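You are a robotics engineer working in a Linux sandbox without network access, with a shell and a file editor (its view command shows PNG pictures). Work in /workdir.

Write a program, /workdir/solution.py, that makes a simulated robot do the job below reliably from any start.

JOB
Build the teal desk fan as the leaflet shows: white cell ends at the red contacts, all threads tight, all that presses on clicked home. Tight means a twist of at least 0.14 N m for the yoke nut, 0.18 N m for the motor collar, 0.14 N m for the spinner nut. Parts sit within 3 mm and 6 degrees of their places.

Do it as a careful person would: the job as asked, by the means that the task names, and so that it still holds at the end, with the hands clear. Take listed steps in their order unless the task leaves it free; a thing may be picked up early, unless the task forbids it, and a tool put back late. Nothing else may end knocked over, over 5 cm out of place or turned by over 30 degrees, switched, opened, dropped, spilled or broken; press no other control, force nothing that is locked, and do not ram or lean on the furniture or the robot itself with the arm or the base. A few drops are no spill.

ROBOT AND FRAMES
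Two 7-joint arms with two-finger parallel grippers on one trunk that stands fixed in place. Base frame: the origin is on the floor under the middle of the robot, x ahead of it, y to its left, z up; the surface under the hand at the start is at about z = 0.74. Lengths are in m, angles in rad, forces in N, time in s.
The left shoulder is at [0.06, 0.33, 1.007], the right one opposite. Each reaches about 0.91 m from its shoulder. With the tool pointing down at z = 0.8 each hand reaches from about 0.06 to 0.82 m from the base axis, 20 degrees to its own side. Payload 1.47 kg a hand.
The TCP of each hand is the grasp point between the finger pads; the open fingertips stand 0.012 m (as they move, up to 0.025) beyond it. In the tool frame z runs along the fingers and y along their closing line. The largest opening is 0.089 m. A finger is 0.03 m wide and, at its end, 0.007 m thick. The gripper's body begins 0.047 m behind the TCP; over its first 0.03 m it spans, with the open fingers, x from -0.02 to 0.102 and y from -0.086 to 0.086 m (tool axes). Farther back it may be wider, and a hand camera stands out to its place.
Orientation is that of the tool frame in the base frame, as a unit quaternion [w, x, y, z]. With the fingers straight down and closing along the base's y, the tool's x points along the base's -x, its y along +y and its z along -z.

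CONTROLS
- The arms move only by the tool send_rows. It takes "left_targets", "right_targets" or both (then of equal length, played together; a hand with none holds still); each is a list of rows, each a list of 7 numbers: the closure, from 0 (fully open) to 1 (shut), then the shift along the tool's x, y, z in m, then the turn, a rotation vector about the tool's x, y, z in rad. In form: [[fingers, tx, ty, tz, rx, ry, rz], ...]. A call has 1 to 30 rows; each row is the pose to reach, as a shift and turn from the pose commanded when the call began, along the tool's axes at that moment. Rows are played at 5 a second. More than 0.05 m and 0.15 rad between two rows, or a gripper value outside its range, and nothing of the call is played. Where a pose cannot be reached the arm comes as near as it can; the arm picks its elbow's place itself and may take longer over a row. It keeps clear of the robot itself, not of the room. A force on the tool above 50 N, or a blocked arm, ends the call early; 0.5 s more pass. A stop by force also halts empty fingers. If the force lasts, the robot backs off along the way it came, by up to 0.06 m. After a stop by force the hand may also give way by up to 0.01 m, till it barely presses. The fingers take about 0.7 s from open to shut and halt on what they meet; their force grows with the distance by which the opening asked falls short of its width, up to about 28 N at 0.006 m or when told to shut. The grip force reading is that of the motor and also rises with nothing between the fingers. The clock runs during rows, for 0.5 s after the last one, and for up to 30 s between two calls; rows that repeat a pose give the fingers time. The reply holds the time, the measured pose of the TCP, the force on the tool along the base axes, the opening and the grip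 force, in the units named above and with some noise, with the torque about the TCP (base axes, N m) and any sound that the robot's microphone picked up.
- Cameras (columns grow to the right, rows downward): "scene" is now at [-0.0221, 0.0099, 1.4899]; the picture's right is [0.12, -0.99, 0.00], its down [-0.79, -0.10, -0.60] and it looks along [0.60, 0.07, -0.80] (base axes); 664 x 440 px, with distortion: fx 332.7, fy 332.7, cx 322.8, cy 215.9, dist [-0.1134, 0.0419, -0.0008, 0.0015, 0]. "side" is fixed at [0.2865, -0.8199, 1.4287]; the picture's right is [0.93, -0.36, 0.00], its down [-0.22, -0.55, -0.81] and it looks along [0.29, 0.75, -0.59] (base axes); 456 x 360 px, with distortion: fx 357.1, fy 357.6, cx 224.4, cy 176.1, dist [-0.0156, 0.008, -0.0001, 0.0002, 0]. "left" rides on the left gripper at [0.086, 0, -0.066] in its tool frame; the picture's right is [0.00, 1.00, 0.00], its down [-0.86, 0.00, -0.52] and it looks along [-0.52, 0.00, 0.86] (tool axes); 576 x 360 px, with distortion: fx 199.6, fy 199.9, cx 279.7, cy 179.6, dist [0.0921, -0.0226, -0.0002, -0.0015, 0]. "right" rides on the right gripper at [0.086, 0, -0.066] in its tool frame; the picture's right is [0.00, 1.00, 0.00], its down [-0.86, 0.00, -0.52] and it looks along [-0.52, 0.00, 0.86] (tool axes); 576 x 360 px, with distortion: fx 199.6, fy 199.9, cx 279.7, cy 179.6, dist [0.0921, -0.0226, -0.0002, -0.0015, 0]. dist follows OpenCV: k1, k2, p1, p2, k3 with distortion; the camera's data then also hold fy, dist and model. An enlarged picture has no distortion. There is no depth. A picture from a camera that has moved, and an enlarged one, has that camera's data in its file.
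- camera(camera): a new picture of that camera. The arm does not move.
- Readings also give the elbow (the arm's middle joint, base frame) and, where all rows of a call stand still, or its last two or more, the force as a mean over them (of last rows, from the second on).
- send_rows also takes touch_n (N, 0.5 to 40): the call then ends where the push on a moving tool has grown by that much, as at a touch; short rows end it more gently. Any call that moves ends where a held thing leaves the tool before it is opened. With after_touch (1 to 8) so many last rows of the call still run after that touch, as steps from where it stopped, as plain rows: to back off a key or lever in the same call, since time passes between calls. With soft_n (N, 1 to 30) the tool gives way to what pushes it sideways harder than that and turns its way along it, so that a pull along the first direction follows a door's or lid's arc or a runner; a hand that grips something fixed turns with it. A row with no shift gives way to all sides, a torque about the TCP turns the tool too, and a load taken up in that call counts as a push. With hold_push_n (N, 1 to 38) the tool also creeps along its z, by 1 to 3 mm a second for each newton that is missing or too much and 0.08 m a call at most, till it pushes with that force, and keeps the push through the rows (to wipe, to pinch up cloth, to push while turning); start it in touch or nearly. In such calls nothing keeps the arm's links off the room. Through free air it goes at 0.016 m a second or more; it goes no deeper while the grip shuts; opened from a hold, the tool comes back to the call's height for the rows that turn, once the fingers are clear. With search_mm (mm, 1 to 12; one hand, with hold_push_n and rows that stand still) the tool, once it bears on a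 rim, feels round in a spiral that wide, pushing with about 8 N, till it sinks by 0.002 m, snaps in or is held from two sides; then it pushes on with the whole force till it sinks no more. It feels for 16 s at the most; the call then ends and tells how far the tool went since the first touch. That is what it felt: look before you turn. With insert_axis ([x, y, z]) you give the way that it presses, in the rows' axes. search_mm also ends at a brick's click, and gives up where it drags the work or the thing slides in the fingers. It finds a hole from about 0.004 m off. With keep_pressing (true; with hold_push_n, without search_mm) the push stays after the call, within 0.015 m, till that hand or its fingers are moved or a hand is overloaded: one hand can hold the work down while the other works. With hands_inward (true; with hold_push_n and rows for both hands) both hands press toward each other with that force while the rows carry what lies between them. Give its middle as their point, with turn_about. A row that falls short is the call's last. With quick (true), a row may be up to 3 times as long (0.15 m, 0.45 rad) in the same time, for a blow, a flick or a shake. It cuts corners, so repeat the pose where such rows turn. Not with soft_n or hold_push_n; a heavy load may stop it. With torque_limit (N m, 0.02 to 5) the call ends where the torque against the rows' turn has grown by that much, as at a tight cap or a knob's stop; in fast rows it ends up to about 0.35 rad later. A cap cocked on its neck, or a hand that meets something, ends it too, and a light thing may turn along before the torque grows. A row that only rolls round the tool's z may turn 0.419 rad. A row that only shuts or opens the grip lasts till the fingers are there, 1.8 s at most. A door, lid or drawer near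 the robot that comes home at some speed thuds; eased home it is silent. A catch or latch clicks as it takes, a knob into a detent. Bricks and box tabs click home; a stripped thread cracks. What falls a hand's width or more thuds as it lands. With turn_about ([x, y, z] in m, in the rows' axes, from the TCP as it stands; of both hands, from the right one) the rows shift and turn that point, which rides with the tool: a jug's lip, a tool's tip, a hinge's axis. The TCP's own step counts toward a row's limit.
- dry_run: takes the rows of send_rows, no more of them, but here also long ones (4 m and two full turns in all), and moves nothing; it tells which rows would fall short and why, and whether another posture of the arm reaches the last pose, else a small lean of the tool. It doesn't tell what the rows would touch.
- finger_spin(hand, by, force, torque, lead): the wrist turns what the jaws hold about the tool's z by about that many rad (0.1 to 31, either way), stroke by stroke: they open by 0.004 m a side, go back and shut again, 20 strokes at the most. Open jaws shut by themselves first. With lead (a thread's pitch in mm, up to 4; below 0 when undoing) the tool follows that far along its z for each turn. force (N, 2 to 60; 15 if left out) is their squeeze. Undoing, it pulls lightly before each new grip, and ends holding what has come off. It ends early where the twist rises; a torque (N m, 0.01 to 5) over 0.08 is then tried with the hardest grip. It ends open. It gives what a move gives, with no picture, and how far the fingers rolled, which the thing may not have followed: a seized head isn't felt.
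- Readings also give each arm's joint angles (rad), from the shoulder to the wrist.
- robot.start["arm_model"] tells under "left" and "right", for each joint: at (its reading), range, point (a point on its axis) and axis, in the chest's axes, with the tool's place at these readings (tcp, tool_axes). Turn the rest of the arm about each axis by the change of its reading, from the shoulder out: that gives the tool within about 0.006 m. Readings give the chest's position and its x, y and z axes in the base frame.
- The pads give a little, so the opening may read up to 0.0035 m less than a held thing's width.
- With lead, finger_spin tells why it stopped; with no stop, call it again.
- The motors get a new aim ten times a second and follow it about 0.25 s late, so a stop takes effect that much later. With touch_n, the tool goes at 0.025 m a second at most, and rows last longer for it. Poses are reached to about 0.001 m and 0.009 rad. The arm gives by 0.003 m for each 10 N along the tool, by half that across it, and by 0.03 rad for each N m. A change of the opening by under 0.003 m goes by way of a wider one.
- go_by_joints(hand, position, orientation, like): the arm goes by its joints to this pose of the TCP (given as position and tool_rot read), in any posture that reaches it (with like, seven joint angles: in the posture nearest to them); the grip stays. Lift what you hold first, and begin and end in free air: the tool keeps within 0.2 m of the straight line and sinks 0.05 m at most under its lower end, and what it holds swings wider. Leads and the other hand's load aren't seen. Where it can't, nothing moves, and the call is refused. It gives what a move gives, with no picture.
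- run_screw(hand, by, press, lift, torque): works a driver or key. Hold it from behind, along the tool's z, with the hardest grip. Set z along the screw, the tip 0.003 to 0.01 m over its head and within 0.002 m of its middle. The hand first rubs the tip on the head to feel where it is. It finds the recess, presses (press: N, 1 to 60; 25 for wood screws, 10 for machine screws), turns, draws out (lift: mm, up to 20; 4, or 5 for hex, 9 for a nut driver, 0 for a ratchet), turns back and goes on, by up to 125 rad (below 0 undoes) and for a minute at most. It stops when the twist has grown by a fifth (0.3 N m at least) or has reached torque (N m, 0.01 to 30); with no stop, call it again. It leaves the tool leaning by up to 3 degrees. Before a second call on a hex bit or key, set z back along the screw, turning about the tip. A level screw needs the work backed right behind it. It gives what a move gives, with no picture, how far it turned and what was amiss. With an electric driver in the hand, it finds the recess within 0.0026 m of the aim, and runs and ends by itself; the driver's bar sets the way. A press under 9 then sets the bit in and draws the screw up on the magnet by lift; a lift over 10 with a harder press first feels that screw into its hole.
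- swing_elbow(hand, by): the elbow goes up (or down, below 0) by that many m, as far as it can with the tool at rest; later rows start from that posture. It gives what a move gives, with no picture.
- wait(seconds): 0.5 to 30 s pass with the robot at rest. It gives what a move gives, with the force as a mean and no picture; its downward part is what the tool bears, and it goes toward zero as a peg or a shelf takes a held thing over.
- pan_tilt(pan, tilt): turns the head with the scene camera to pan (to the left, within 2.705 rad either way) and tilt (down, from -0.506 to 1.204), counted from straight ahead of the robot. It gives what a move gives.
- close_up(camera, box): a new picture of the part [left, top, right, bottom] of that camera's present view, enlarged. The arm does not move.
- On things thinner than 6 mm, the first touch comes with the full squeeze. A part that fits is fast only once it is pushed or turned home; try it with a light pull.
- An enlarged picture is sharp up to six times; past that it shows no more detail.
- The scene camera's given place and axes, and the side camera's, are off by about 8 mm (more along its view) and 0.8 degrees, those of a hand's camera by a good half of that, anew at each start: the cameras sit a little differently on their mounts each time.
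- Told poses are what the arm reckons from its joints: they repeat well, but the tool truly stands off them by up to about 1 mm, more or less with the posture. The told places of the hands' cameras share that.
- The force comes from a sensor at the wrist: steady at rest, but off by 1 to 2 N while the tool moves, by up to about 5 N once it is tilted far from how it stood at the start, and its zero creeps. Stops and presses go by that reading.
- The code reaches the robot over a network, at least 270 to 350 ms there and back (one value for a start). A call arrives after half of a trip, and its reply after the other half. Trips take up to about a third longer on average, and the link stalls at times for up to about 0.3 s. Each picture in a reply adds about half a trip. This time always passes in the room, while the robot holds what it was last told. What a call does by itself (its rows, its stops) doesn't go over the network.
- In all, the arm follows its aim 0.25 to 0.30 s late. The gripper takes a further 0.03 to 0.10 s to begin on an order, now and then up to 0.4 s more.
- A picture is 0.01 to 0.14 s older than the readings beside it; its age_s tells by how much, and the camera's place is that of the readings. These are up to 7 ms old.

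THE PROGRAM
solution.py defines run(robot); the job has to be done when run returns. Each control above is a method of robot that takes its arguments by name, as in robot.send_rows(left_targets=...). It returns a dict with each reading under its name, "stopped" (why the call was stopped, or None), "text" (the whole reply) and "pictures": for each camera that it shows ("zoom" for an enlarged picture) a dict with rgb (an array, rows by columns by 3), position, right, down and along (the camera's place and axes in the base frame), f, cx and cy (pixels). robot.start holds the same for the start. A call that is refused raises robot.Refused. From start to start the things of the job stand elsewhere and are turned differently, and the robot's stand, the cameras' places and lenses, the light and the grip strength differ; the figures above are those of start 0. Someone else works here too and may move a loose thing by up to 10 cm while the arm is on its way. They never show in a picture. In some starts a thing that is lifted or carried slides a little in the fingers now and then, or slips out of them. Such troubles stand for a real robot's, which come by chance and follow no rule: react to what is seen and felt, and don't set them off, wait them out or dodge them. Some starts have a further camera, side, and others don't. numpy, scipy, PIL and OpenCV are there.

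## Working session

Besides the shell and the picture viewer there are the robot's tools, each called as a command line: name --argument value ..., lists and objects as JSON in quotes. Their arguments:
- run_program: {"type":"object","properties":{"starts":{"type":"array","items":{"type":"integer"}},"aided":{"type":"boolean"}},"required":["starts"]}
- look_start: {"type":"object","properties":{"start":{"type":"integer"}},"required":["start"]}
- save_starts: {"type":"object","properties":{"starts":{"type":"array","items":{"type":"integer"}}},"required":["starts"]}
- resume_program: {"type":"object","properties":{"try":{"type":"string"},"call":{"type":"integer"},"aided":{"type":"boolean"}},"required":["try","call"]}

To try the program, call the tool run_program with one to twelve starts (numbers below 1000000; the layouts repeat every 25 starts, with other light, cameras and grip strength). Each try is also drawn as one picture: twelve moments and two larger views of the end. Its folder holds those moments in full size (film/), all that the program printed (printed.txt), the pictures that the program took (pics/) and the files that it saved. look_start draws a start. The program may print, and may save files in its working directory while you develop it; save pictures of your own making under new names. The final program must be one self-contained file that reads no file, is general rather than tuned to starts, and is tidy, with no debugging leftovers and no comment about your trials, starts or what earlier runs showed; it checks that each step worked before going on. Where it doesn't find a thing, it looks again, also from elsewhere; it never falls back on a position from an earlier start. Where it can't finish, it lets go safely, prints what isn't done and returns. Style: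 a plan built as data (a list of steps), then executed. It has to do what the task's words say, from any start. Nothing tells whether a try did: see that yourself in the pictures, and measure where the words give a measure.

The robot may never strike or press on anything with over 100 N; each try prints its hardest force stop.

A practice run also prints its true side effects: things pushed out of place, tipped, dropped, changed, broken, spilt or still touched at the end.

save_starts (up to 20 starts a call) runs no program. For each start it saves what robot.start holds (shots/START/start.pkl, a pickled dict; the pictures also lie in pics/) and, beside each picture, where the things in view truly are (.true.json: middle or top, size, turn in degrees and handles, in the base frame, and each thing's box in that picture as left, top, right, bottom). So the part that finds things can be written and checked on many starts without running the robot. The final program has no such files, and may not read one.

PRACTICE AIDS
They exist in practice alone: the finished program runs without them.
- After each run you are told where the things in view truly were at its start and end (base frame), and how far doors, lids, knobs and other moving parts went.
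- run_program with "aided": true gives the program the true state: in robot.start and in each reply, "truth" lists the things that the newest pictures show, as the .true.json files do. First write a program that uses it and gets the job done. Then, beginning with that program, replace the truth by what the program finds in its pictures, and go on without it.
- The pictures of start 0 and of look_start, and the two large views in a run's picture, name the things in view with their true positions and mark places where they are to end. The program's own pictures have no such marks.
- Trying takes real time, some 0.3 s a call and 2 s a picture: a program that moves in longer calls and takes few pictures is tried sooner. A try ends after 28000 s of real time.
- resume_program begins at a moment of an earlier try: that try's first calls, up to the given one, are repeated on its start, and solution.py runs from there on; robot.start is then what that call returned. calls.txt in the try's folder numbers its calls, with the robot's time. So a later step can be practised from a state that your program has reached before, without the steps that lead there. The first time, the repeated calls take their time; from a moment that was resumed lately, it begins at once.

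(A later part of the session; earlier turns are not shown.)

```bash
cd /workdir; cat src/builder.py
```

```text
# --------------------------------------------------------------------------
# Building the fan
# --------------------------------------------------------------------------

SEATED = 3 * MM
SQUARE = math.radians(1.0)
MISSES = [flat_mm(1.3 * x, 1.3 * y) for x, y in ((0, 0), (-1, 0), (1, 0), (-2, 0), (0, 1), (0, -1), (2, 0))]


@dataclass(frozen=True)
class Thread:
    """A nut first bears start above its place and is down after about so many turns; the hand turns by stroke."""
    start: float = 0.0
    turns: float = 0.0
    stroke: float = 0.0
    torque: float = 0.0


@dataclass(frozen=True, eq=False)
class Step:
    """What is done with which part, the part that it goes on, and its place there.

    It first meets its host entry above that place. From view (back, up) the hand's camera sees both.
    It is pressed with up to force; to let go, each finger opens by spare. The camera keeps to the given sides.
    """
    title: str
    action: str
    shape: Shape = None
    host: str = None
    place: np.ndarray = None
    entry: float = 0.0
    view: tuple = (0.0, 0.03)
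    force: float = 4.0
    click: bool = False
    spare: float = 4 * MM
    thread: Thread = Thread()
    sides: tuple = None


class Builder(Handler):
    def __init__(self, robot):
        super().__init__(robot)
        self.done, self.balked, self.flaws = set(), [], []

    def carry_out(self, step):
        """Tries a step, afresh after any trouble; tells whether it is done."""
        for _ in range(10):
            try:
                if self.done:
                    self.recover(step)
                getattr(self, step.action)(step)
            except Exception as trouble:
                print(f"{step.title}: {trouble}")
                trace("TROUBLE", trouble, "" if isinstance(trouble, Trouble) else traceback.format_exc()[-900:])
            if step in self.done:
                return True
        return False

    def recover(self, step):
        """Frees the hands, finds what is lost, and takes what has fallen onto other things off them."""
        for arm in self.arms:
            if arm.held:
                self.set_down(arm, self.resting_place(arm))
            self.open_up(arm)
        self.park_both()
        cones, ready = self.eyes.changes(), any(arm.calibrated for arm in self.arms)
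        for part in self.world.parts.values():
            needed = part.shape is step.shape
            if part.pose is None and part.searches < ready + 3 * needed:
                part.cones += cones * (part.searches == 0)
                self.find(part)
                part.searches += 1
            if part.pose is None and needed:
                raise Trouble(f"the {part.name} is nowhere to be seen")
        for part in self.world.loose():
            if part.fallen:
                self.fetch(part)

    def clear_hands(self):
        """Puts down what a hand holds, and takes the hands away."""
        for arm in self.arms:
            for _ in range(3):
                try:
                    if arm.held:
                        self.set_down(arm, self.resting_place(arm))
                    self.park(arm)
                    break
                except Exception as trouble:
                    print(f"clearing the {arm.side} hand: {trouble}")

    # Getting ready

    def survey(self, step):
        self.world.bench = flat(0.62, 0, TABLE_Z)
        for arm in self.arms:
            self.check(arm, arm.swing(arm.rest))
        self.eyes.find_bench()
        self.eyes.survey()
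        self.done.add(step)

    def in_the_way(self, base, T):
        box = np.array([[BASE.corners.min(0), BASE.corners.max(0)]])
        return [part for part, gap in self.world.gaps(T, box, [base]).items() if gap + part.doubt < 0.022]

    def choose_site(self, base):
        """A place for the base that both arms reach, away from the bench's edge and with little on it."""
        def cost(T):
            edge = apply(inv(self.world.bench), T[:3, 3])[0] - BENCH.corners[:, 0].min()
            things = sum(100 if part.shape is RACK else 1 for part in self.in_the_way(base, T))
            things += sum(100 * (norm(place - T[:3, 3]) < 0.06) for place in self.world.taken)
            return things + 25 * max(0, 0.19 - edge) + 60 * norm((T[:3, 3] - (0.41, 0, TABLE_Z)) * (1, 1.3, 1)) ** 2

        return min((flat(*place, -math.pi / 2) for place in grid((0.41, 0, TABLE_Z), 0.12, 0.015)), key=cost)

    def set_up(self, step):
        """Stands the base where both hands can work on it."""
        base = self.world.parts["base"]
        first, second = sorted(self.arms, key=lambda arm: norm(arm.shoulder - base.middle))
        if not first.calibrated:
            self.calibrate(first, base)
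        if norm(base.pose[:3, 3] - self.site) > 0.02 or abs(yaw_of(base.pose) + math.pi / 2) > 0.1:
            T = self.choose_site(base)
            self.site = T[:3, 3]
            trace("site", self.site, [part.name for part in self.in_the_way(base, T)])
            if not second.calibrated and second.sign * base.middle[1] > -0.1:
                self.calibrate(second, base)
            for part in self.in_the_way(base, T):
                self.fetch(part)
            self.set_down(self.bring(step, T), T)
        for arm in self.arms:
            if not arm.calibrated:
                self.calibrate(arm, base)
        base.fitted = True
        self.done.add(step)

    # Bringing a part

    def placings(self, arm, step, hold, width, T):
        """Costs and poses like T at which a hand can put a part so held, cheapest first."""
        found, alike = [], [part for part in self.world.loose() if part.shape is step.shape]
        for like in likenesses(step.shape, T):
            tool = like @ inv(hold)
            if step.sides and min(abs(wrap(yaw_of(inv(T) @ tool) - math.radians(side))) for side in step.sides) > 0.14:
                continue
            joints = arm.solve(tool)
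            if joints is not None:
                room = self.world.room(arm, tool, min(OPEN, width + 4 * MM), alike)
                if min(distance + (thing.doubt if thing else FAR) for thing, distance in room.items()) > -0.5 * MM:
                    found.append((0.1 * joints[6] ** 2 + 0.3 * abs(yaw_of(tool)), like))
        return sorted(found, key=lambda item: item[0])

    def fitting_grasps(self, parts, step, T):
        """Grasps with an upright hand after which the part can be put at T."""
        costs = {}
        upright = [part for part in parts if not toppled(part.pose)]
        for grasp in self.reachable(upright, functools.partial(named_grasps, grips=FITTING_GRIPS[step.shape])):
            arm, key = grasp.arm, (grasp.arm, grasp.hold.tobytes())
            if key not in costs:
                costs[key] = [cost for cost, _ in self.placings(arm, step, grasp.hold, grasp.width, T)]
            if costs[key]:
                parked = norm(arm.pose[:3, 3] - arm.rest[:3, 3]) < 0.02
                grasp.cost += costs[key][0] + 0.5 * parked + 3 * self.balked.count((step, arm))
                yield grasp

    def bring(self, step, T):
        """Picks up the step's part so that it can be put at T, after fetching it or standing it up if need be."""
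        for _ in range(7):
            parts = [part for part in self.world.loose() if part.shape is step.shape]
            arm = self.pick(lambda: self.fitting_grasps(parts, step, T))
            if arm:
                return arm
            part = min(parts, key=lambda part: toppled(part.pose) + min(norm(part.middle - arm.shoulder) for arm in self.arms))
            if not (toppled(part.pose) and self.stand_up(part)):
                self.fetch(part)
        raise Trouble(f"the {step.title} cannot be taken up")

    # Putting a part in

    def sight_up(self, arm, step):
        """Looks at the part in the hand and at its place; gives the part's pose at that place."""
        part, host = arm.held, self.world.parts[step.host]
        placings = self.placings(arm, step, arm.hold, arm.width, host.pose @ step.place)
        if not placings:
            raise Trouble(f"the {part.name} is not held so that it can be put in")
        like = placings[0][1]
        place = inv(host.pose) @ like
        self.travel(arm, like @ inv(arm.hold) @ pose((-step.view[0], 0, -step.entry - step.view[1])))
        self.feel(arm)
        picture = arm.photo(bounds(host.shape, host.pose, 10 * MM))
        picture.screen(part.shape, arm.pose @ arm.hold)
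        sight = self.eyes.locate(host, picture)
        if sight.agreement < AGREED - 0.1:
            self.set_down(arm, self.resting_place(arm))
            self.park(arm)
            self.eyes.find_fan()
            raise Trouble(f"the {host.name} is not where it was")
        self.world.move_fan(host, sight.pose)
        return host.pose @ place

    def offers(self, step):
        """Lowers the step's part onto its place; each further time it is lifted and aimed a little differently."""
        arm, tried = self.bring(step, self.world.parts[step.host].pose @ step.place), []
        turn = flat(yaw=sum(other is step for other, _ in self.balked) * math.pi / 4)
        for _ in MISSES:
            T = self.sight_up(arm, step) @ flat(yaw=step.thread.stroke / 2)
            goal = max((T @ inv(arm.hold) @ turn @ miss @ inv(turn) for miss in MISSES),
                       key=lambda aim: min([0.9 * MM] + [norm((aim - other)[:3, 3]) for other in tried]))
            tried.append(goal)
            above = raised(goal, step.entry + 0.6 * step.view[1])
            self.check(arm, arm.follow(above, raised(goal, step.entry + 4 * MM)))
            arm.tare()
            heights = [step.thread.start + k * MM for k in (5.7, 4.2, 3.2, 2.2)]
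            reply = arm.follow(*(raised(goal, h) for h in heights if h < step.entry + 4 * MM), touch_n=3, step=2 * MM)
            trace("lower", (arm.pose - goal)[:3, 3] * 1000, arm.force, arm.sounds, reply["stopped"])
            self.check_hold(arm, reply)
            yield arm, T, goal
            trace("NOT HOME", (arm.pose - goal)[2, 3] * 1000, arm.sounds)
            self.check(arm, arm.follow(raised(arm.aim, (above - arm.aim)[2, 3])))
        self.balked.append((step, arm))
        arm.held.unsure = True
        raise Trouble(f"the {arm.held.name} does not go home")

    def press(self, arm, goal, force, click=False):
        """Presses down little by little, up to a force or a click; gives the height above the goal."""
        for _ in range(60):
            height = (arm.pose - goal)[2, 3]
            if arm.push > force or height < -SEATED or click and arm.clicked and height < SEATED:
                break
            self.check(arm, arm.follow(raised(arm.aim, -0.7 * MM - 0.1 * MM * max(0, arm.push))))
            trace("press", (arm.aim - goal)[2, 3] * 1000, (arm.pose - goal)[:3, 3] * 1000, arm.force, arm.sounds)
        trace("height", height * 1000)
        return height

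    def holds_fast(self, arm):
        """Tries with a light pull whether the part has caught."""
        here = arm.eased
        arm.follow(*[raised(here, 2.5 * MM)] * 3)
        fast = arm.push < -2.2
        trace("pull", arm.push, (arm.pose - here)[2, 3] * 1000, arm.sounds)
        arm.follow(here)
        return fast

    def press_on_top(self, arm, step, grip):
        """Presses with the fingertips on a part that was let go at the tool pose grip, until it clicks."""
        above = arm.aim
        for force in step.force * np.array([0.7, 1.0, 1.5]):
            if not arm.clicked:
                arm.tare()
                arm.follow(max(0, arm.width - 12 * MM), grip, touch_n=3, step=2 * MM)
                self.press(arm, grip, force)
                self.check(arm, arm.follow(above))
        self.open_up(arm)

    def finish(self, arm, step, T):
        """Lets go of the part at T, and makes sure that it has stayed there and has not sprung out of its catch."""
        part, grip = arm.held, arm.eased
        arm.follow(grip)
        part.fitted = True
        self.done.add(step)
        self.let_go(arm, T, step.spare)
        if arm.sounds[-1:] == ["pop"]:
            if step.click:
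                self.press_on_top(arm, step, grip)
            if not arm.clicked:
                self.flaws.append(f"a catch that came loose at the {step.title}")
        sight = self.eyes.locate(part, arm.photo(bounds(part.shape, T, 15 * MM)))
        trace("after", part.name, twist(inv(self.world.parts[step.host].pose) @ sight.pose) * 1000, arm.sounds)
        if sight.agreement > AGREED and norm((sight.pose - T)[:3, 3]) < 5 * MM:
            part.pose = sight.pose
        elif sight.agreement < AGREED - 0.25:
            self.done.remove(step)
            part.lose()
            raise Trouble(f"the {part.name} has not stayed in its place")

    def put_in(self, step):
        """Lays a part into its place, and presses it until it clicks if it is one that does."""
        for arm, T, goal in self.offers(step):
            height = self.press(arm, goal, step.force, step.click)
            if height < SEATED and (arm.clicked or self.holds_fast(arm) if step.click else height > -SEATED):
                return self.finish(arm, step, T)

    # Threads

    def stroke(self, arm, T, angle):
        """Turns the nut in the hand about the axis of T; tells how far it went before the twist rose."""
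        start = arm.aim
        on_axis = norm((T - start)[:2, 3]) < 0.1 * MM and tilt_of(start @ DOWN) < 1e-4
        turns = [angle] if on_axis else np.linspace(0, angle, int(angle / 0.13) + 2)[1:]
        reply = arm.follow(*(turned_about(T, -turn, start) for turn in turns), torque_limit=0.09)
        trace("stroke", angle, (arm.pose @ arm.hold - T)[:3, 3] * 1000, arm.force, arm.twist, arm.gap * 1000, arm.sounds, reply["stopped"])
        self.check_hold(arm, reply)
        return yaw_of(inv(start) @ arm.pose) if reply["stopped"] else angle

    def grip_anew(self, arm, grip):
        """Opens the fingers, turns the hand back to the pose grip, and bears lightly on the nut again."""
        back = grip @ flat(yaw=yaw_of(inv(grip) @ arm.aim))
        self.check_hold(arm, arm.follow(arm.eased, arm.width + 8 * MM, back, grip, 0.0, raised(grip, -1.2 * MM)))

    def tighten(self, arm, stroke, torque):
        """Turns on slowly until the twist reaches the torque; tells whether it does so within the stroke."""
        for _ in range(int(stroke / 0.84)):
            if arm.twist > torque - 0.02:
                return True
            on = raised(arm.aim, -1.5 * MM * (arm.push < 5)) @ flat(yaw=0.84)
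            reply = arm.follow(on, roll=0.035, torque_limit=torque - arm.twist)
            trace("tighten", torque, yaw_of(inv(on) @ arm.pose) + 0.84, arm.push, arm.twist, arm.gap * 1000, arm.sounds, reply["stopped"])
            if "torque" in str(reply["stopped"]):
                return True
            self.check(arm, reply)
        return False

    def run_down(self, arm, thread, T):
        """Turns a nut stroke by stroke, and gently where it is due to be down; tells whether it is tight.

        It aims well over the torque asked for, and less far over it if the fingers slip on the nut.
        """
        grip = tool_down(*T[:2, 3], arm.pose[2, 3], heading_of(arm.aim))
        left, margin = thread.turns * 2 * math.pi - 0.5, 0.065
        while left > -(thread.turns + 1) * math.pi:
            height, angle = arm.pose[2, 3], min(left, thread.stroke) if left > 0 else thread.stroke
            turned = self.stroke(arm, T, angle)
            left -= max(turned, 0.1)
            grip = raised(grip, arm.pose[2, 3] - height)
            self.grip_anew(arm, grip)
            if turned < angle or -0.11 < left <= 0:
                if self.tighten(arm, thread.stroke, thread.torque + margin):
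                    return True
                left, margin = left - thread.stroke, max(0.035, margin - 0.015)
                self.grip_anew(arm, grip)
        return False

    def screw_on(self, step):
        """Sets a nut on its thread, runs it down and tightens it."""
        for arm, T, goal in self.offers(step):
            if self.press(arm, goal, 3) < step.thread.start + SEATED:
                if self.run_down(arm, step.thread, T):
                    return self.finish(arm, step, T)
                if self.holds_fast(arm):
                    self.flaws.append(f"tightening the {step.title}")
                    return self.finish(arm, step, T)

    def yoke_askew(self, clips):
        """How far the yoke is turned on the shell, as the scene camera shows it by its clips."""
        shell, axis = self.world.parts["shell"], self.world.parts["yoke"].pose
        self.park_both()
        picture = self.eyes.scene.photo(np.vstack([bounds(part.shape, part.pose, 0.02) for part in self.world.fan()]))
        starts = (turned_about(axis, turn, shell.pose) for turn in np.arange(-0.75, 0.2, 0.15))
        seen = max((self.eyes.locate(shell, picture, T) for T in starts), key=lambda sight: sight.agreement)
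        if seen.agreement < AGREED - 0.1:
            return 0.0
        self.world.move_fan(shell, turned_about(axis, yaw_of(inv(shell.pose) @ seen.pose), shell.pose))
        first, second = (self.eyes.locate(clip, picture, seen.pose @ inv(shell.pose) @ clip.pose) for clip in clips)
        x, y = (inv(seen.pose) @ (first.pose - second.pose))[:2, 3]
        return wrap(math.atan2(y, x), math.pi) if min(first.agreement, second.agreement) > AGREED - 0.1 else 0.0

    def square_up(self, step):
        """Tightening turns the yoke in its play. The fingers, shutting round a clip, bring it back."""
        yoke, clips = self.world.parts["yoke"].pose, [part for part in self.world.fan() if part.shape is CLIP]
        for _ in range(3):
            askew = self.yoke_askew(clips)
            trace("askew", math.degrees(askew))
            if abs(askew) < SQUARE:
                break
            grasps = self.reachable(clips, functools.partial(named_grasps, grips=FITTING_GRIPS[CLIP]))
            outer = [grasp for grasp in grasps if norm((grasp.tool - yoke)[:2, 3]) > norm((grasp.part.pose - yoke)[:2, 3])]
            grasp = min(outer, key=lambda grasp: grasp.cost)
            arm, clip, gap = grasp.arm, grasp.part, grasp.width + 18 * MM
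            self.travel(arm, grasp.lookout)
            sight = self.eyes.locate(clip, arm.photo(bounds(CLIP, clip.pose, 0.02)))
            if sight.agreement < AGREED:
                raise Trouble(f"the {clip.name} is not where it was")
            square = turned_about(yoke, -askew, sight.pose)
            tool, clip.pose = square @ inv(clip.pose) @ grasp.tool, square
            self.check(arm, arm.follow(gap, backed(tool, grasp.depth + 8 * MM)))
            if not arm.follow(tool, touch_n=5)["stopped"]:
                arm.follow(grasp.width - 3 * MM, tool, tool)
                trace("squared", arm.gap * 1000, arm.force, arm.sounds)
            self.check(arm, arm.follow(gap, backed(tool, grasp.depth + 0.025)))
        self.done.add(step)


# --------------------------------------------------------------------------
# The plan, in the leaflet's order
# --------------------------------------------------------------------------

PLAN = [
    Step("survey of the bench", "survey"),
    Step("base", "set_up", BASE),
    *(Step("weight", "put_in", WEIGHT, "base", flat_mm(51.8 * k, 14, 4), 8 * MM, spare=1.7 * MM) for k in BOTH),
    *(Step("cell", "put_in", CELL, "base", flat_mm(0, y, 7.6), 14 * MM, force=22, click=True, spare=1.7 * MM)
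      for y in CELL_ROWS),
    Step("dial board", "put_in", BOARD, "base", flat_mm(0, -42, 8), 6 * MM, force=14, click=True),
    Step("shell", "put_in", SHELL, "base", flat_mm(0, 0, 7), 37 * MM, (0.09, 0.03), force=14, click=True),
    *(Step("knob", "put_in", KNOB, "shell", flat_mm(22 * k, -42, 28), 13 * MM, force=6, click=True) for k in BOTH),
    Step("yoke", "put_in", YOKE, "shell", flat_mm(0, 14, 27.3), 24 * MM),
    Step("yoke nut", "screw_on", NUT, "shell", flat_mm(0, 14, 32.9), 18 * MM, sides=(90, 270),
         thread=Thread(start=8 * MM, turns=6, stroke=1.7, torque=0.14)),
    Step("drum", "put_in", DRUM, "yoke", flat_mm(0, 0, 65.8), 47 * MM, (0.05, 0.02)),
    *(Step("clip", "put_in", CLIP, "yoke", flat_mm(76 * k, 0, 105.5), 9 * MM, force=10, click=True) for k in BOTH),
    Step("motor", "put_in", MOTOR, "drum", flat_mm(0, 0, 3.5), 18 * MM, (0.0, 0.04)),
    Step("motor collar", "screw_on", COLLAR, "motor", flat_mm(0, 0, 9.8), 46 * MM, (0.02, 0.02),
         thread=Thread(start=6.5 * MM, turns=3, stroke=2.8, torque=0.18)),
    Step("impeller", "put_in", IMPELLER, "motor", flat_mm(0, 0, 27.5), 29 * MM, (0.06, 0.03)),
    Step("spinner nut", "screw_on", SPINNER, "motor", flat_mm(0, 0, 46.5), 10 * MM,
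         thread=Thread(start=5.5 * MM, turns=6, stroke=2.8, torque=0.14)),
    Step("yoke square on the shell", "square_up"),
    Step("grille", "put_in", GRILLE, "drum", flat_mm(0, 0, 47.5), 18 * MM, (0.07, 0.03), force=14, click=True),
    Step("cap", "put_in", CAP, "grille", flat_mm(0, 0, 26.2), 7 * MM, force=10, click=True),
]


def run(robot):
    builder = Builder(robot)
    for step in PLAN:
        if not builder.carry_out(step):
            break
    builder.clear_hands()
    missing = builder.flaws + [step.title for step in PLAN if step not in builder.done]
    print("Not done: " + ", ".join(missing) + "." if missing else "All steps are done.")
```

```bash
cd /workdir; cat src/grips.py; cat src/world.py
```

```text
# --------------------------------------------------------------------------
# Ways to take hold of the parts
# --------------------------------------------------------------------------

@dataclass(frozen=True)
class Grip:
    """The fingers close on width round the place at, their tips as low as tip (mm, in the part's frame).

    turns are the sides (degrees) on which the hand's camera may be.
    """
    width: float
    tip: float
    turns: tuple = (0,)
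    at: tuple = (0, 0)
    cost: float = 0.0

    def tool(self, turn, lean=0.0):
        """The tool's pose in the part's frame."""
        heel = 11.5 * np.clip(lean / 0.6, -1, 1)
        height = self.tip + (15.5 - abs(heel)) * abs(math.sin(lean))
        tips = tool_down(self.at[0] * MM, self.at[1] * MM, height * MM, math.radians(turn), lean)
        return tips @ pose((heel * MM, 0, -fingertip(self.width * MM)))


EVERY_SIDE = tuple(range(0, 360, 15))

FITTING_GRIPS = {
    BASE: [Grip(73.3, 12.5, (90, 270), (0, -4))],
    WEIGHT: [Grip(64, 10.5, (0,)), Grip(12, 12, (90,), cost=0.5)],
    CELL: [Grip(18.4, 3.5, (0, 180))],
    BOARD: [Grip(49.7, 15, (90,)), Grip(21.2, 7, (0,), cost=1.0)],
    SHELL: [Grip(8, 33.5, EVERY_SIDE, (0, 14))],
    KNOB: [Grip(20, 3)],
    YOKE: [Grip(8, 68, (90, 270), (76, 0))],
    NUT: [Grip(30, 5)],
    DRUM: [Grip(38, 7, (90,)), Grip(38, 7, (60, 75, 105, 120), cost=0.5), Grip(38, 7, (0, 30, 150), cost=1.0)],
    CLIP: [Grip(31, 4, (0, 180), (6, 0))],
    MOTOR: [Grip(22, 17.5, (90,))],
    COLLAR: [Grip(46.3, 4)],
    IMPELLER: [Grip(26, 12.7, (0, 18, 36, 54))],
    SPINNER: [Grip(22.4, 2.5)],
    GRILLE: [Grip(42.2, 25)],
    CAP: [Grip(38, 8.2)],
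}

FETCHING_GRIPS = {
    **FITTING_GRIPS,
    WEIGHT: [Grip(12, 3, (90,)), Grip(64, 3, (0,), cost=0.3)],
    CELL: [Grip(18.4, tip, (0, 180), (x, 0), abs(x) / 20 + tip / 5) for x in (0, -12, 12, -24, 24) for tip in (3.5, 6.5)],
    BOARD: [Grip(49.7, 12, (90,)), Grip(21.2, 3, (0,)), Grip(5.9, 20, EVERY_SIDE[::2], (22, 0), 2.0)],
    YOKE: [Grip(8, 55, (90, 270), (76, 0)), Grip(26, 55, (0, 180), (76, 0), cost=0.3)],
    DRUM: [Grip(38, 6, EVERY_SIDE[:12])],
    CLIP: [Grip(12.8, 2.5, (90,)), Grip(31, 2.5, (0,))],
    MOTOR: [Grip(22, 4, (90,)), Grip(28, 4, (0, 15, 30, 150, 165)), Grip(5.9, 38, EVERY_SIDE[:12:2], cost=2.0)],
    CAP: [Grip(38, 2.5)],
}

LEANS = np.radians((-33, -24, -14, 0, 15, 26, 33, 38, 42, 46, 53))
SKEWS = (-45, -38, -30, -22, -15, -7, 0, 7, 15, 22, 30, 38, 45)
RIGHTING_LEANS = np.radians((-33, 57))
HELD_BY_A_ROUND = (BOARD, SHELL, DRUM, IMPELLER)
HANDLES = {YOKE: (1, 2), BOARD: (0, 1, 4, 5), MOTOR: (0, 2), COLLAR: (1,)}


@dataclass
class Grasp:
    """hold is the part's pose in the tool's frame. The fingers may meet it up to slack sooner than at width."""
    arm: Arm
    part: Part
    tool: np.ndarray
    hold: np.ndarray
    width: float
    cost: float
    slack: float = 0.0
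    gap: float = OPEN
    near: bool = False

    @property
    def depth(self):
        """How far the hand must draw back for its fingertips to be clear of the part."""
        return fingertip(self.width) - apply(self.hold, self.part.shape.corners)[:, 2].min()

    def resembles(self, other):
        apart = norm(rotvec(inv(self.tool) @ other.tool)) + 30 * norm((self.tool - other.tool)[:3, 3]) if other.part is self.part else 1
        return other.arm is self.arm and apart < 0.7

    @property
    def lookout(self):
        return backed(self.tool, max(self.depth + 0.035, 0.9 * self.part.shape.radius + 0.01))


def named_grasps(arm, part, grips, leans=(0.0,), skews=(0,)):
    """The grasps that grips stand for. With a skew (degrees) the closing fingers turn the part into line."""
    for grip, lean, skew in itertools.product(grips, leans, skews):
        if abs(skew) > 7 and not 8 < grip.width < 25:
            continue
        slack = 0.7 * MM * abs(skew) if part.shape.period else 0.0
        for turn in grip.turns:
            tool, hold = grip.tool(turn + skew, lean), inv(grip.tool(turn, lean))
            for T in likenesses(part.shape, part.pose):
                yield Grasp(arm, part, T @ tool, hold, grip.width * MM, grip.cost + max(2 * lean, -4 * lean) + abs(skew) / 10, slack)


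def toppled_grasps(arm, part, leans, skews=(0,)):
    """Grasps whose closing line is the axis about which the part has fallen over, or askew to that (degrees)."""
    top, shape = part.pose[:3, 2], part.shape
    if shape.period:
        lines = [line * k for line in part.pose[:3, :2].T for k in BOTH if abs(line[2]) < 0.72]
    elif abs(top[2]) < 0.9:
        lines = [np.cross(top, UP) / norm(top[:2]) * k for k in BOTH]
    else:
        lines = [T[:3, 0] for T in likenesses(shape, part.pose)]
    handles = [shape.solids[k] for k in HANDLES.get(shape, (0,))]
    for solid, line, lean, skew in itertools.product(handles, lines, leans, skews):
        slant = pose(rotvec=(0 if skew else math.asin(line[2]), 0, 0))
        frame = flat(yaw=math.atan2(-line[0], line[1]) + math.radians(skew)) @ slant
        whole = apply(inv(frame) @ part.pose, shape.corners)
        corners = whole if skew else apply(inv(frame) @ part.pose, solid.corners)
        (x, y, z), (_, span, height) = (corners.min(0) + corners.max(0)) / 2, np.ptp(corners, axis=0)
        width = min(span, *np.ptp(solid.corners, axis=0)) if skew else span
        floor, shallow = whole[:, 2].min(), [(7 - height / 2 / MM, 2.5)] * (part.fallen and bool(shape.period))
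        for depth, cost in [(12, 0.0), (3, 1.0)] + shallow:
            grip = Grip(width / MM, max(2.5, (z - floor) / MM - depth))
            tool = frame @ flat(x, y, floor) @ grip.tool(0, lean)
            cost += abs(lean) + abs(line[2]) + 2 * bool(skew) + 2 * (width < 7 * MM)
            if not skew or solid is handles[0]:
                yield Grasp(arm, part, tool, inv(tool) @ part.pose, width, cost, span - width)


def righting_grasps(arm, part):
    """Grasps with which a toppled part can be turned back by a quarter turn."""
    for grasp in toppled_grasps(arm, part, RIGHTING_LEANS) if toppled(part.pose) else ():
        grasp.cost += 2 * (lean_of(grasp.tool) < 0)
        if grasp.tool[:3, 2] @ part.pose[:3, 2] < 0 or part.pose[2, 2] < -0.8:
            yield grasp
        elif part.shape is WEIGHT:
            yield replace(grasp, hold=grasp.hold @ pose(2 * WEIGHT.middle, (0, math.pi, 0)))


def fetching_grasps(arm, part, awkward):
    """Grasps by which a part can be moved. The awkward ones are askew, or near an edge of the fingers."""
    grasps = []
    if not toppled(part.pose):
        skews = (0,) if not awkward else SKEWS if part.shape.period else (0, -7, 7)
        grasps += named_grasps(arm, part, FETCHING_GRIPS[part.shape], LEANS, skews)
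    if toppled(part.pose) or awkward and part.fallen and part.shape in TOPPLED:
        grasps += toppled_grasps(arm, part, LEANS, (0, 90, -25, 25, -55, 55) if awkward else (0,))
    shifts = [pose((11 * MM * k, 0, 0)) for k in BOTH if awkward]
    return grasps + [replace(grasp, tool=grasp.tool @ shift, hold=inv(shift) @ grasp.hold, cost=grasp.cost + 1)
                     for grasp in grasps if abs(lean_of(grasp.tool)) < 0.01 for shift in shifts]


# --------------------------------------------------------------------------
# What is where, and how much room the hands have
# --------------------------------------------------------------------------

STOCK = dict(base=BASE, shell=SHELL, drum=DRUM, grille=GRILLE, yoke=YOKE, impeller=IMPELLER,
             cell1=CELL, cell2=CELL, rack=RACK, board=BOARD, collar=COLLAR, motor=MOTOR, spinner=SPINNER,
             nut=NUT, knob1=KNOB, knob2=KNOB, cap=CAP, weight1=WEIGHT, weight2=WEIGHT, clip1=CLIP, clip2=CLIP)
FAR = 0.04


@dataclass(eq=False)
class Part:
    """A thing on the bench. It is aslant if it does not lie on the mat, and unsure if it may lie any way up.

    pixel is where the survey saw it; cones hold what had changed on the bench when it went missing;
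    mistaken are places at which it has seemed to lie since then.
    """
    name: str
    shape: Shape
    pose: np.ndarray = None
    doubt: float = 0.0
    fitted: bool = False
    pixel: np.ndarray = None
    last_seen: np.ndarray = None
    aslant: bool = False
    fallen: bool = False
    unsure: bool = False
    searches: int = 0
    cones: tuple = ()
    mistaken: tuple = ()

    def lose(self, near=None):
        self.last_seen = self.middle if near is None else near
        self.pose = self.pixel = None
        self.fitted = self.aslant = self.fallen = self.unsure = False
        self.searches = 0

    def dismiss(self):
        """Drops a sighting that has not held up."""
        self.mistaken += (self.middle,)
        self.lose()

    def ruled_out(self, T):
        """The first search after a mistake passes over the places of mistakes."""
        return not self.searches and any(norm(apply(T, self.shape.middle) - place) < 8 * MM for place in self.mistaken)

    @property
    def middle(self):
        return apply(self.pose, self.shape.middle)


def bounds(shape, T, margin=0.0):
    """The corners of a box round a shape."""
    low, high = shape.corners.min(0) - margin, shape.corners.max(0) + margin
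    return apply(T, list(itertools.product(*zip(low, high))))


class World:
    def __init__(self):
        self.parts = {name: Part(name, shape) for name, shape in STOCK.items()}
        self.leaflet = Part("leaflet", LEAFLET, doubt=0.015)
        self.bench, self.taken = None, []

    def standing(self, but=()):
        """Everything whose place is known."""
        return [part for part in (self.leaflet, *self.parts.values()) if part.pose is not None and part not in but]

    def loose(self):
        return [part for part in self.standing() if not part.fitted and part.shape not in (LEAFLET, RACK)]

    def seen_from_afar(self):
        return [part for part in self.standing() if part.pixel is not None]

    def fan(self):
        return [part for part in self.standing() if part.fitted]

    def move_fan(self, part, T):
        """Notes that the fan stands so that this part of it is at T."""
        change = T @ inv(part.pose)
        for other in self.fan():
            other.pose = change @ other.pose

    def on_rack(self, T):
        """Whether a cell at T overlaps the rack."""
        rack = self.parts["rack"].pose
        axis = apply(T, [(x * MM, 0, 0) for x in (-22, 0, 22)])
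        return rack is not None and np.all(np.abs(apply(inv(rack), axis)[:, :2]) < RACK.corners.max(0)[:2], 1).any()

    def kit(self, part):
        """A part, and what may be as close to the fingers as it is: for a cell, the rack and what lies in that."""
        if part.shape is not CELL:
            return {part}
        return {part, self.parts["rack"], *(other for other in self.loose() if other.shape is CELL and other.aslant)}

    def places(self, step, beyond=0.0):
        """A grid over the part of the bench on which things may lie, and beyond it over the next bench."""
        xy = np.mgrid[-0.39:0.37:step, -0.58 - beyond:0.58:step].reshape(2, -1).T
        return apply(self.bench, np.c_[xy, np.zeros(len(xy))])

    def nooks(self, shape, floor, step):
        """Places over a grid on the bench for the middle of a part that rests on or against other things."""
        cloud = np.vstack([apply(thing.pose, thing.shape.cloud) for thing in self.standing([self.leaflet])])
        places = np.vstack([floor + UP * rise for rise in np.arange(5 * MM, cloud[:, 2].max() + shape.radius - TABLE_Z, step)])
        return places[np.isfinite(cKDTree(cloud).query(places, distance_upper_bound=shape.radius)[0])]

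    def possible(self, shape, T):
        """Whether a shape at T keeps fairly clear of the bench and of the known things."""
        for thing in self.standing():
            if norm(thing.middle - apply(T, shape.middle)) < thing.shape.radius + shape.radius:
                there = inv(thing.pose) @ T
                if max(thing.shape.holds(apply(there, shape.core)).mean(), shape.holds(apply(inv(there), thing.shape.core)).mean()) > 0.25:
                    return False
        return lowest(shape, T) > TABLE_Z - shape.radius / 7

    def gaps(self, T, boxes, but=(), mirrored=False):
        """How far boxes (in the frame T) are from each thing that is near."""
        back, near = inv(T), {}
        parts = self.standing(but)
        fold = (lambda points: np.c_[points[:, 0], np.abs(points[:, 1]), points[:, 2]]) if mirrored else np.asarray
        rough = box_distance(boxes, fold(apply(back, [part.middle for part in parts])))
        for part, distance in zip(parts, rough):
            if distance < part.shape.radius + FAR:
                near[part] = box_distance(boxes, fold(apply(back @ part.pose, part.shape.cloud))).min() - part.doubt
        return near

    def room(self, arm, T, gap, but=(), load=None, joints=None):
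        """The room round a hand at T, with its arm and what it carries, by thing; None stands for the furniture."""
        near = self.gaps(T, hand_boxes(round(gap, 3)), but, mirrored=True)
        joints = arm.solve(T) if joints is None else joints
        if joints is None:
            return {None: -1.0}
        _, elbow, wrist = arm.links(joints)
        limb, outline = np.linspace(elbow, wrist, 6), hand_corners(T, gap)
        walls = [(BENCH.corners.max(0)[:2] - apply(inv(self.bench), points)[:, :2]).min() - thick
                 for points, thick in ((outline, 0.0), (limb, 0.065))]
        near[None] = min(*walls, limb[:, 2].min() - TABLE_Z - 0.07, outline[:, 2].min() - TABLE_Z + 2 * MM)
        for part in self.standing(but):
            if np.linalg.norm(limb - part.middle, axis=1).min() < part.shape.radius + 0.1:
                cloud = apply(part.pose, part.shape.cloud[::3])
                near[part] = min(near.get(part, FAR), np.linalg.norm(cloud - limb[:, None], axis=2).min() - 0.065)
        if load is not None:
            shape, hold = load
            box = np.array([[shape.corners.min(0), shape.corners.max(0)]])
            for part, distance in self.gaps(T @ hold, box, but).items():
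                near[part] = min(near.get(part, FAR), distance)
            near[None] = min(near[None], bounds(shape, T @ hold)[:, 2].min() - TABLE_Z)
        return near

    def least_room(self, *arguments, **options):
        return min(FAR, *self.room(*arguments, **options).values())

    def free_floor(self, places, but=()):
        """For each place on the bench, how far the nearest thing or edge is."""
        free = (BENCH.corners.max(0)[:2] - np.abs(apply(inv(self.bench), places)[:, :2])).min(1)
        for part in self.standing(but):
            tree = cKDTree(apply(part.pose, part.shape.cloud)[:, :2])
            free = np.minimum(free, tree.query(places[:, :2])[0] - part.doubt)
        for place in self.taken:
            free = np.minimum(free, np.linalg.norm(places - place, axis=1) - 0.05)
        return free
```

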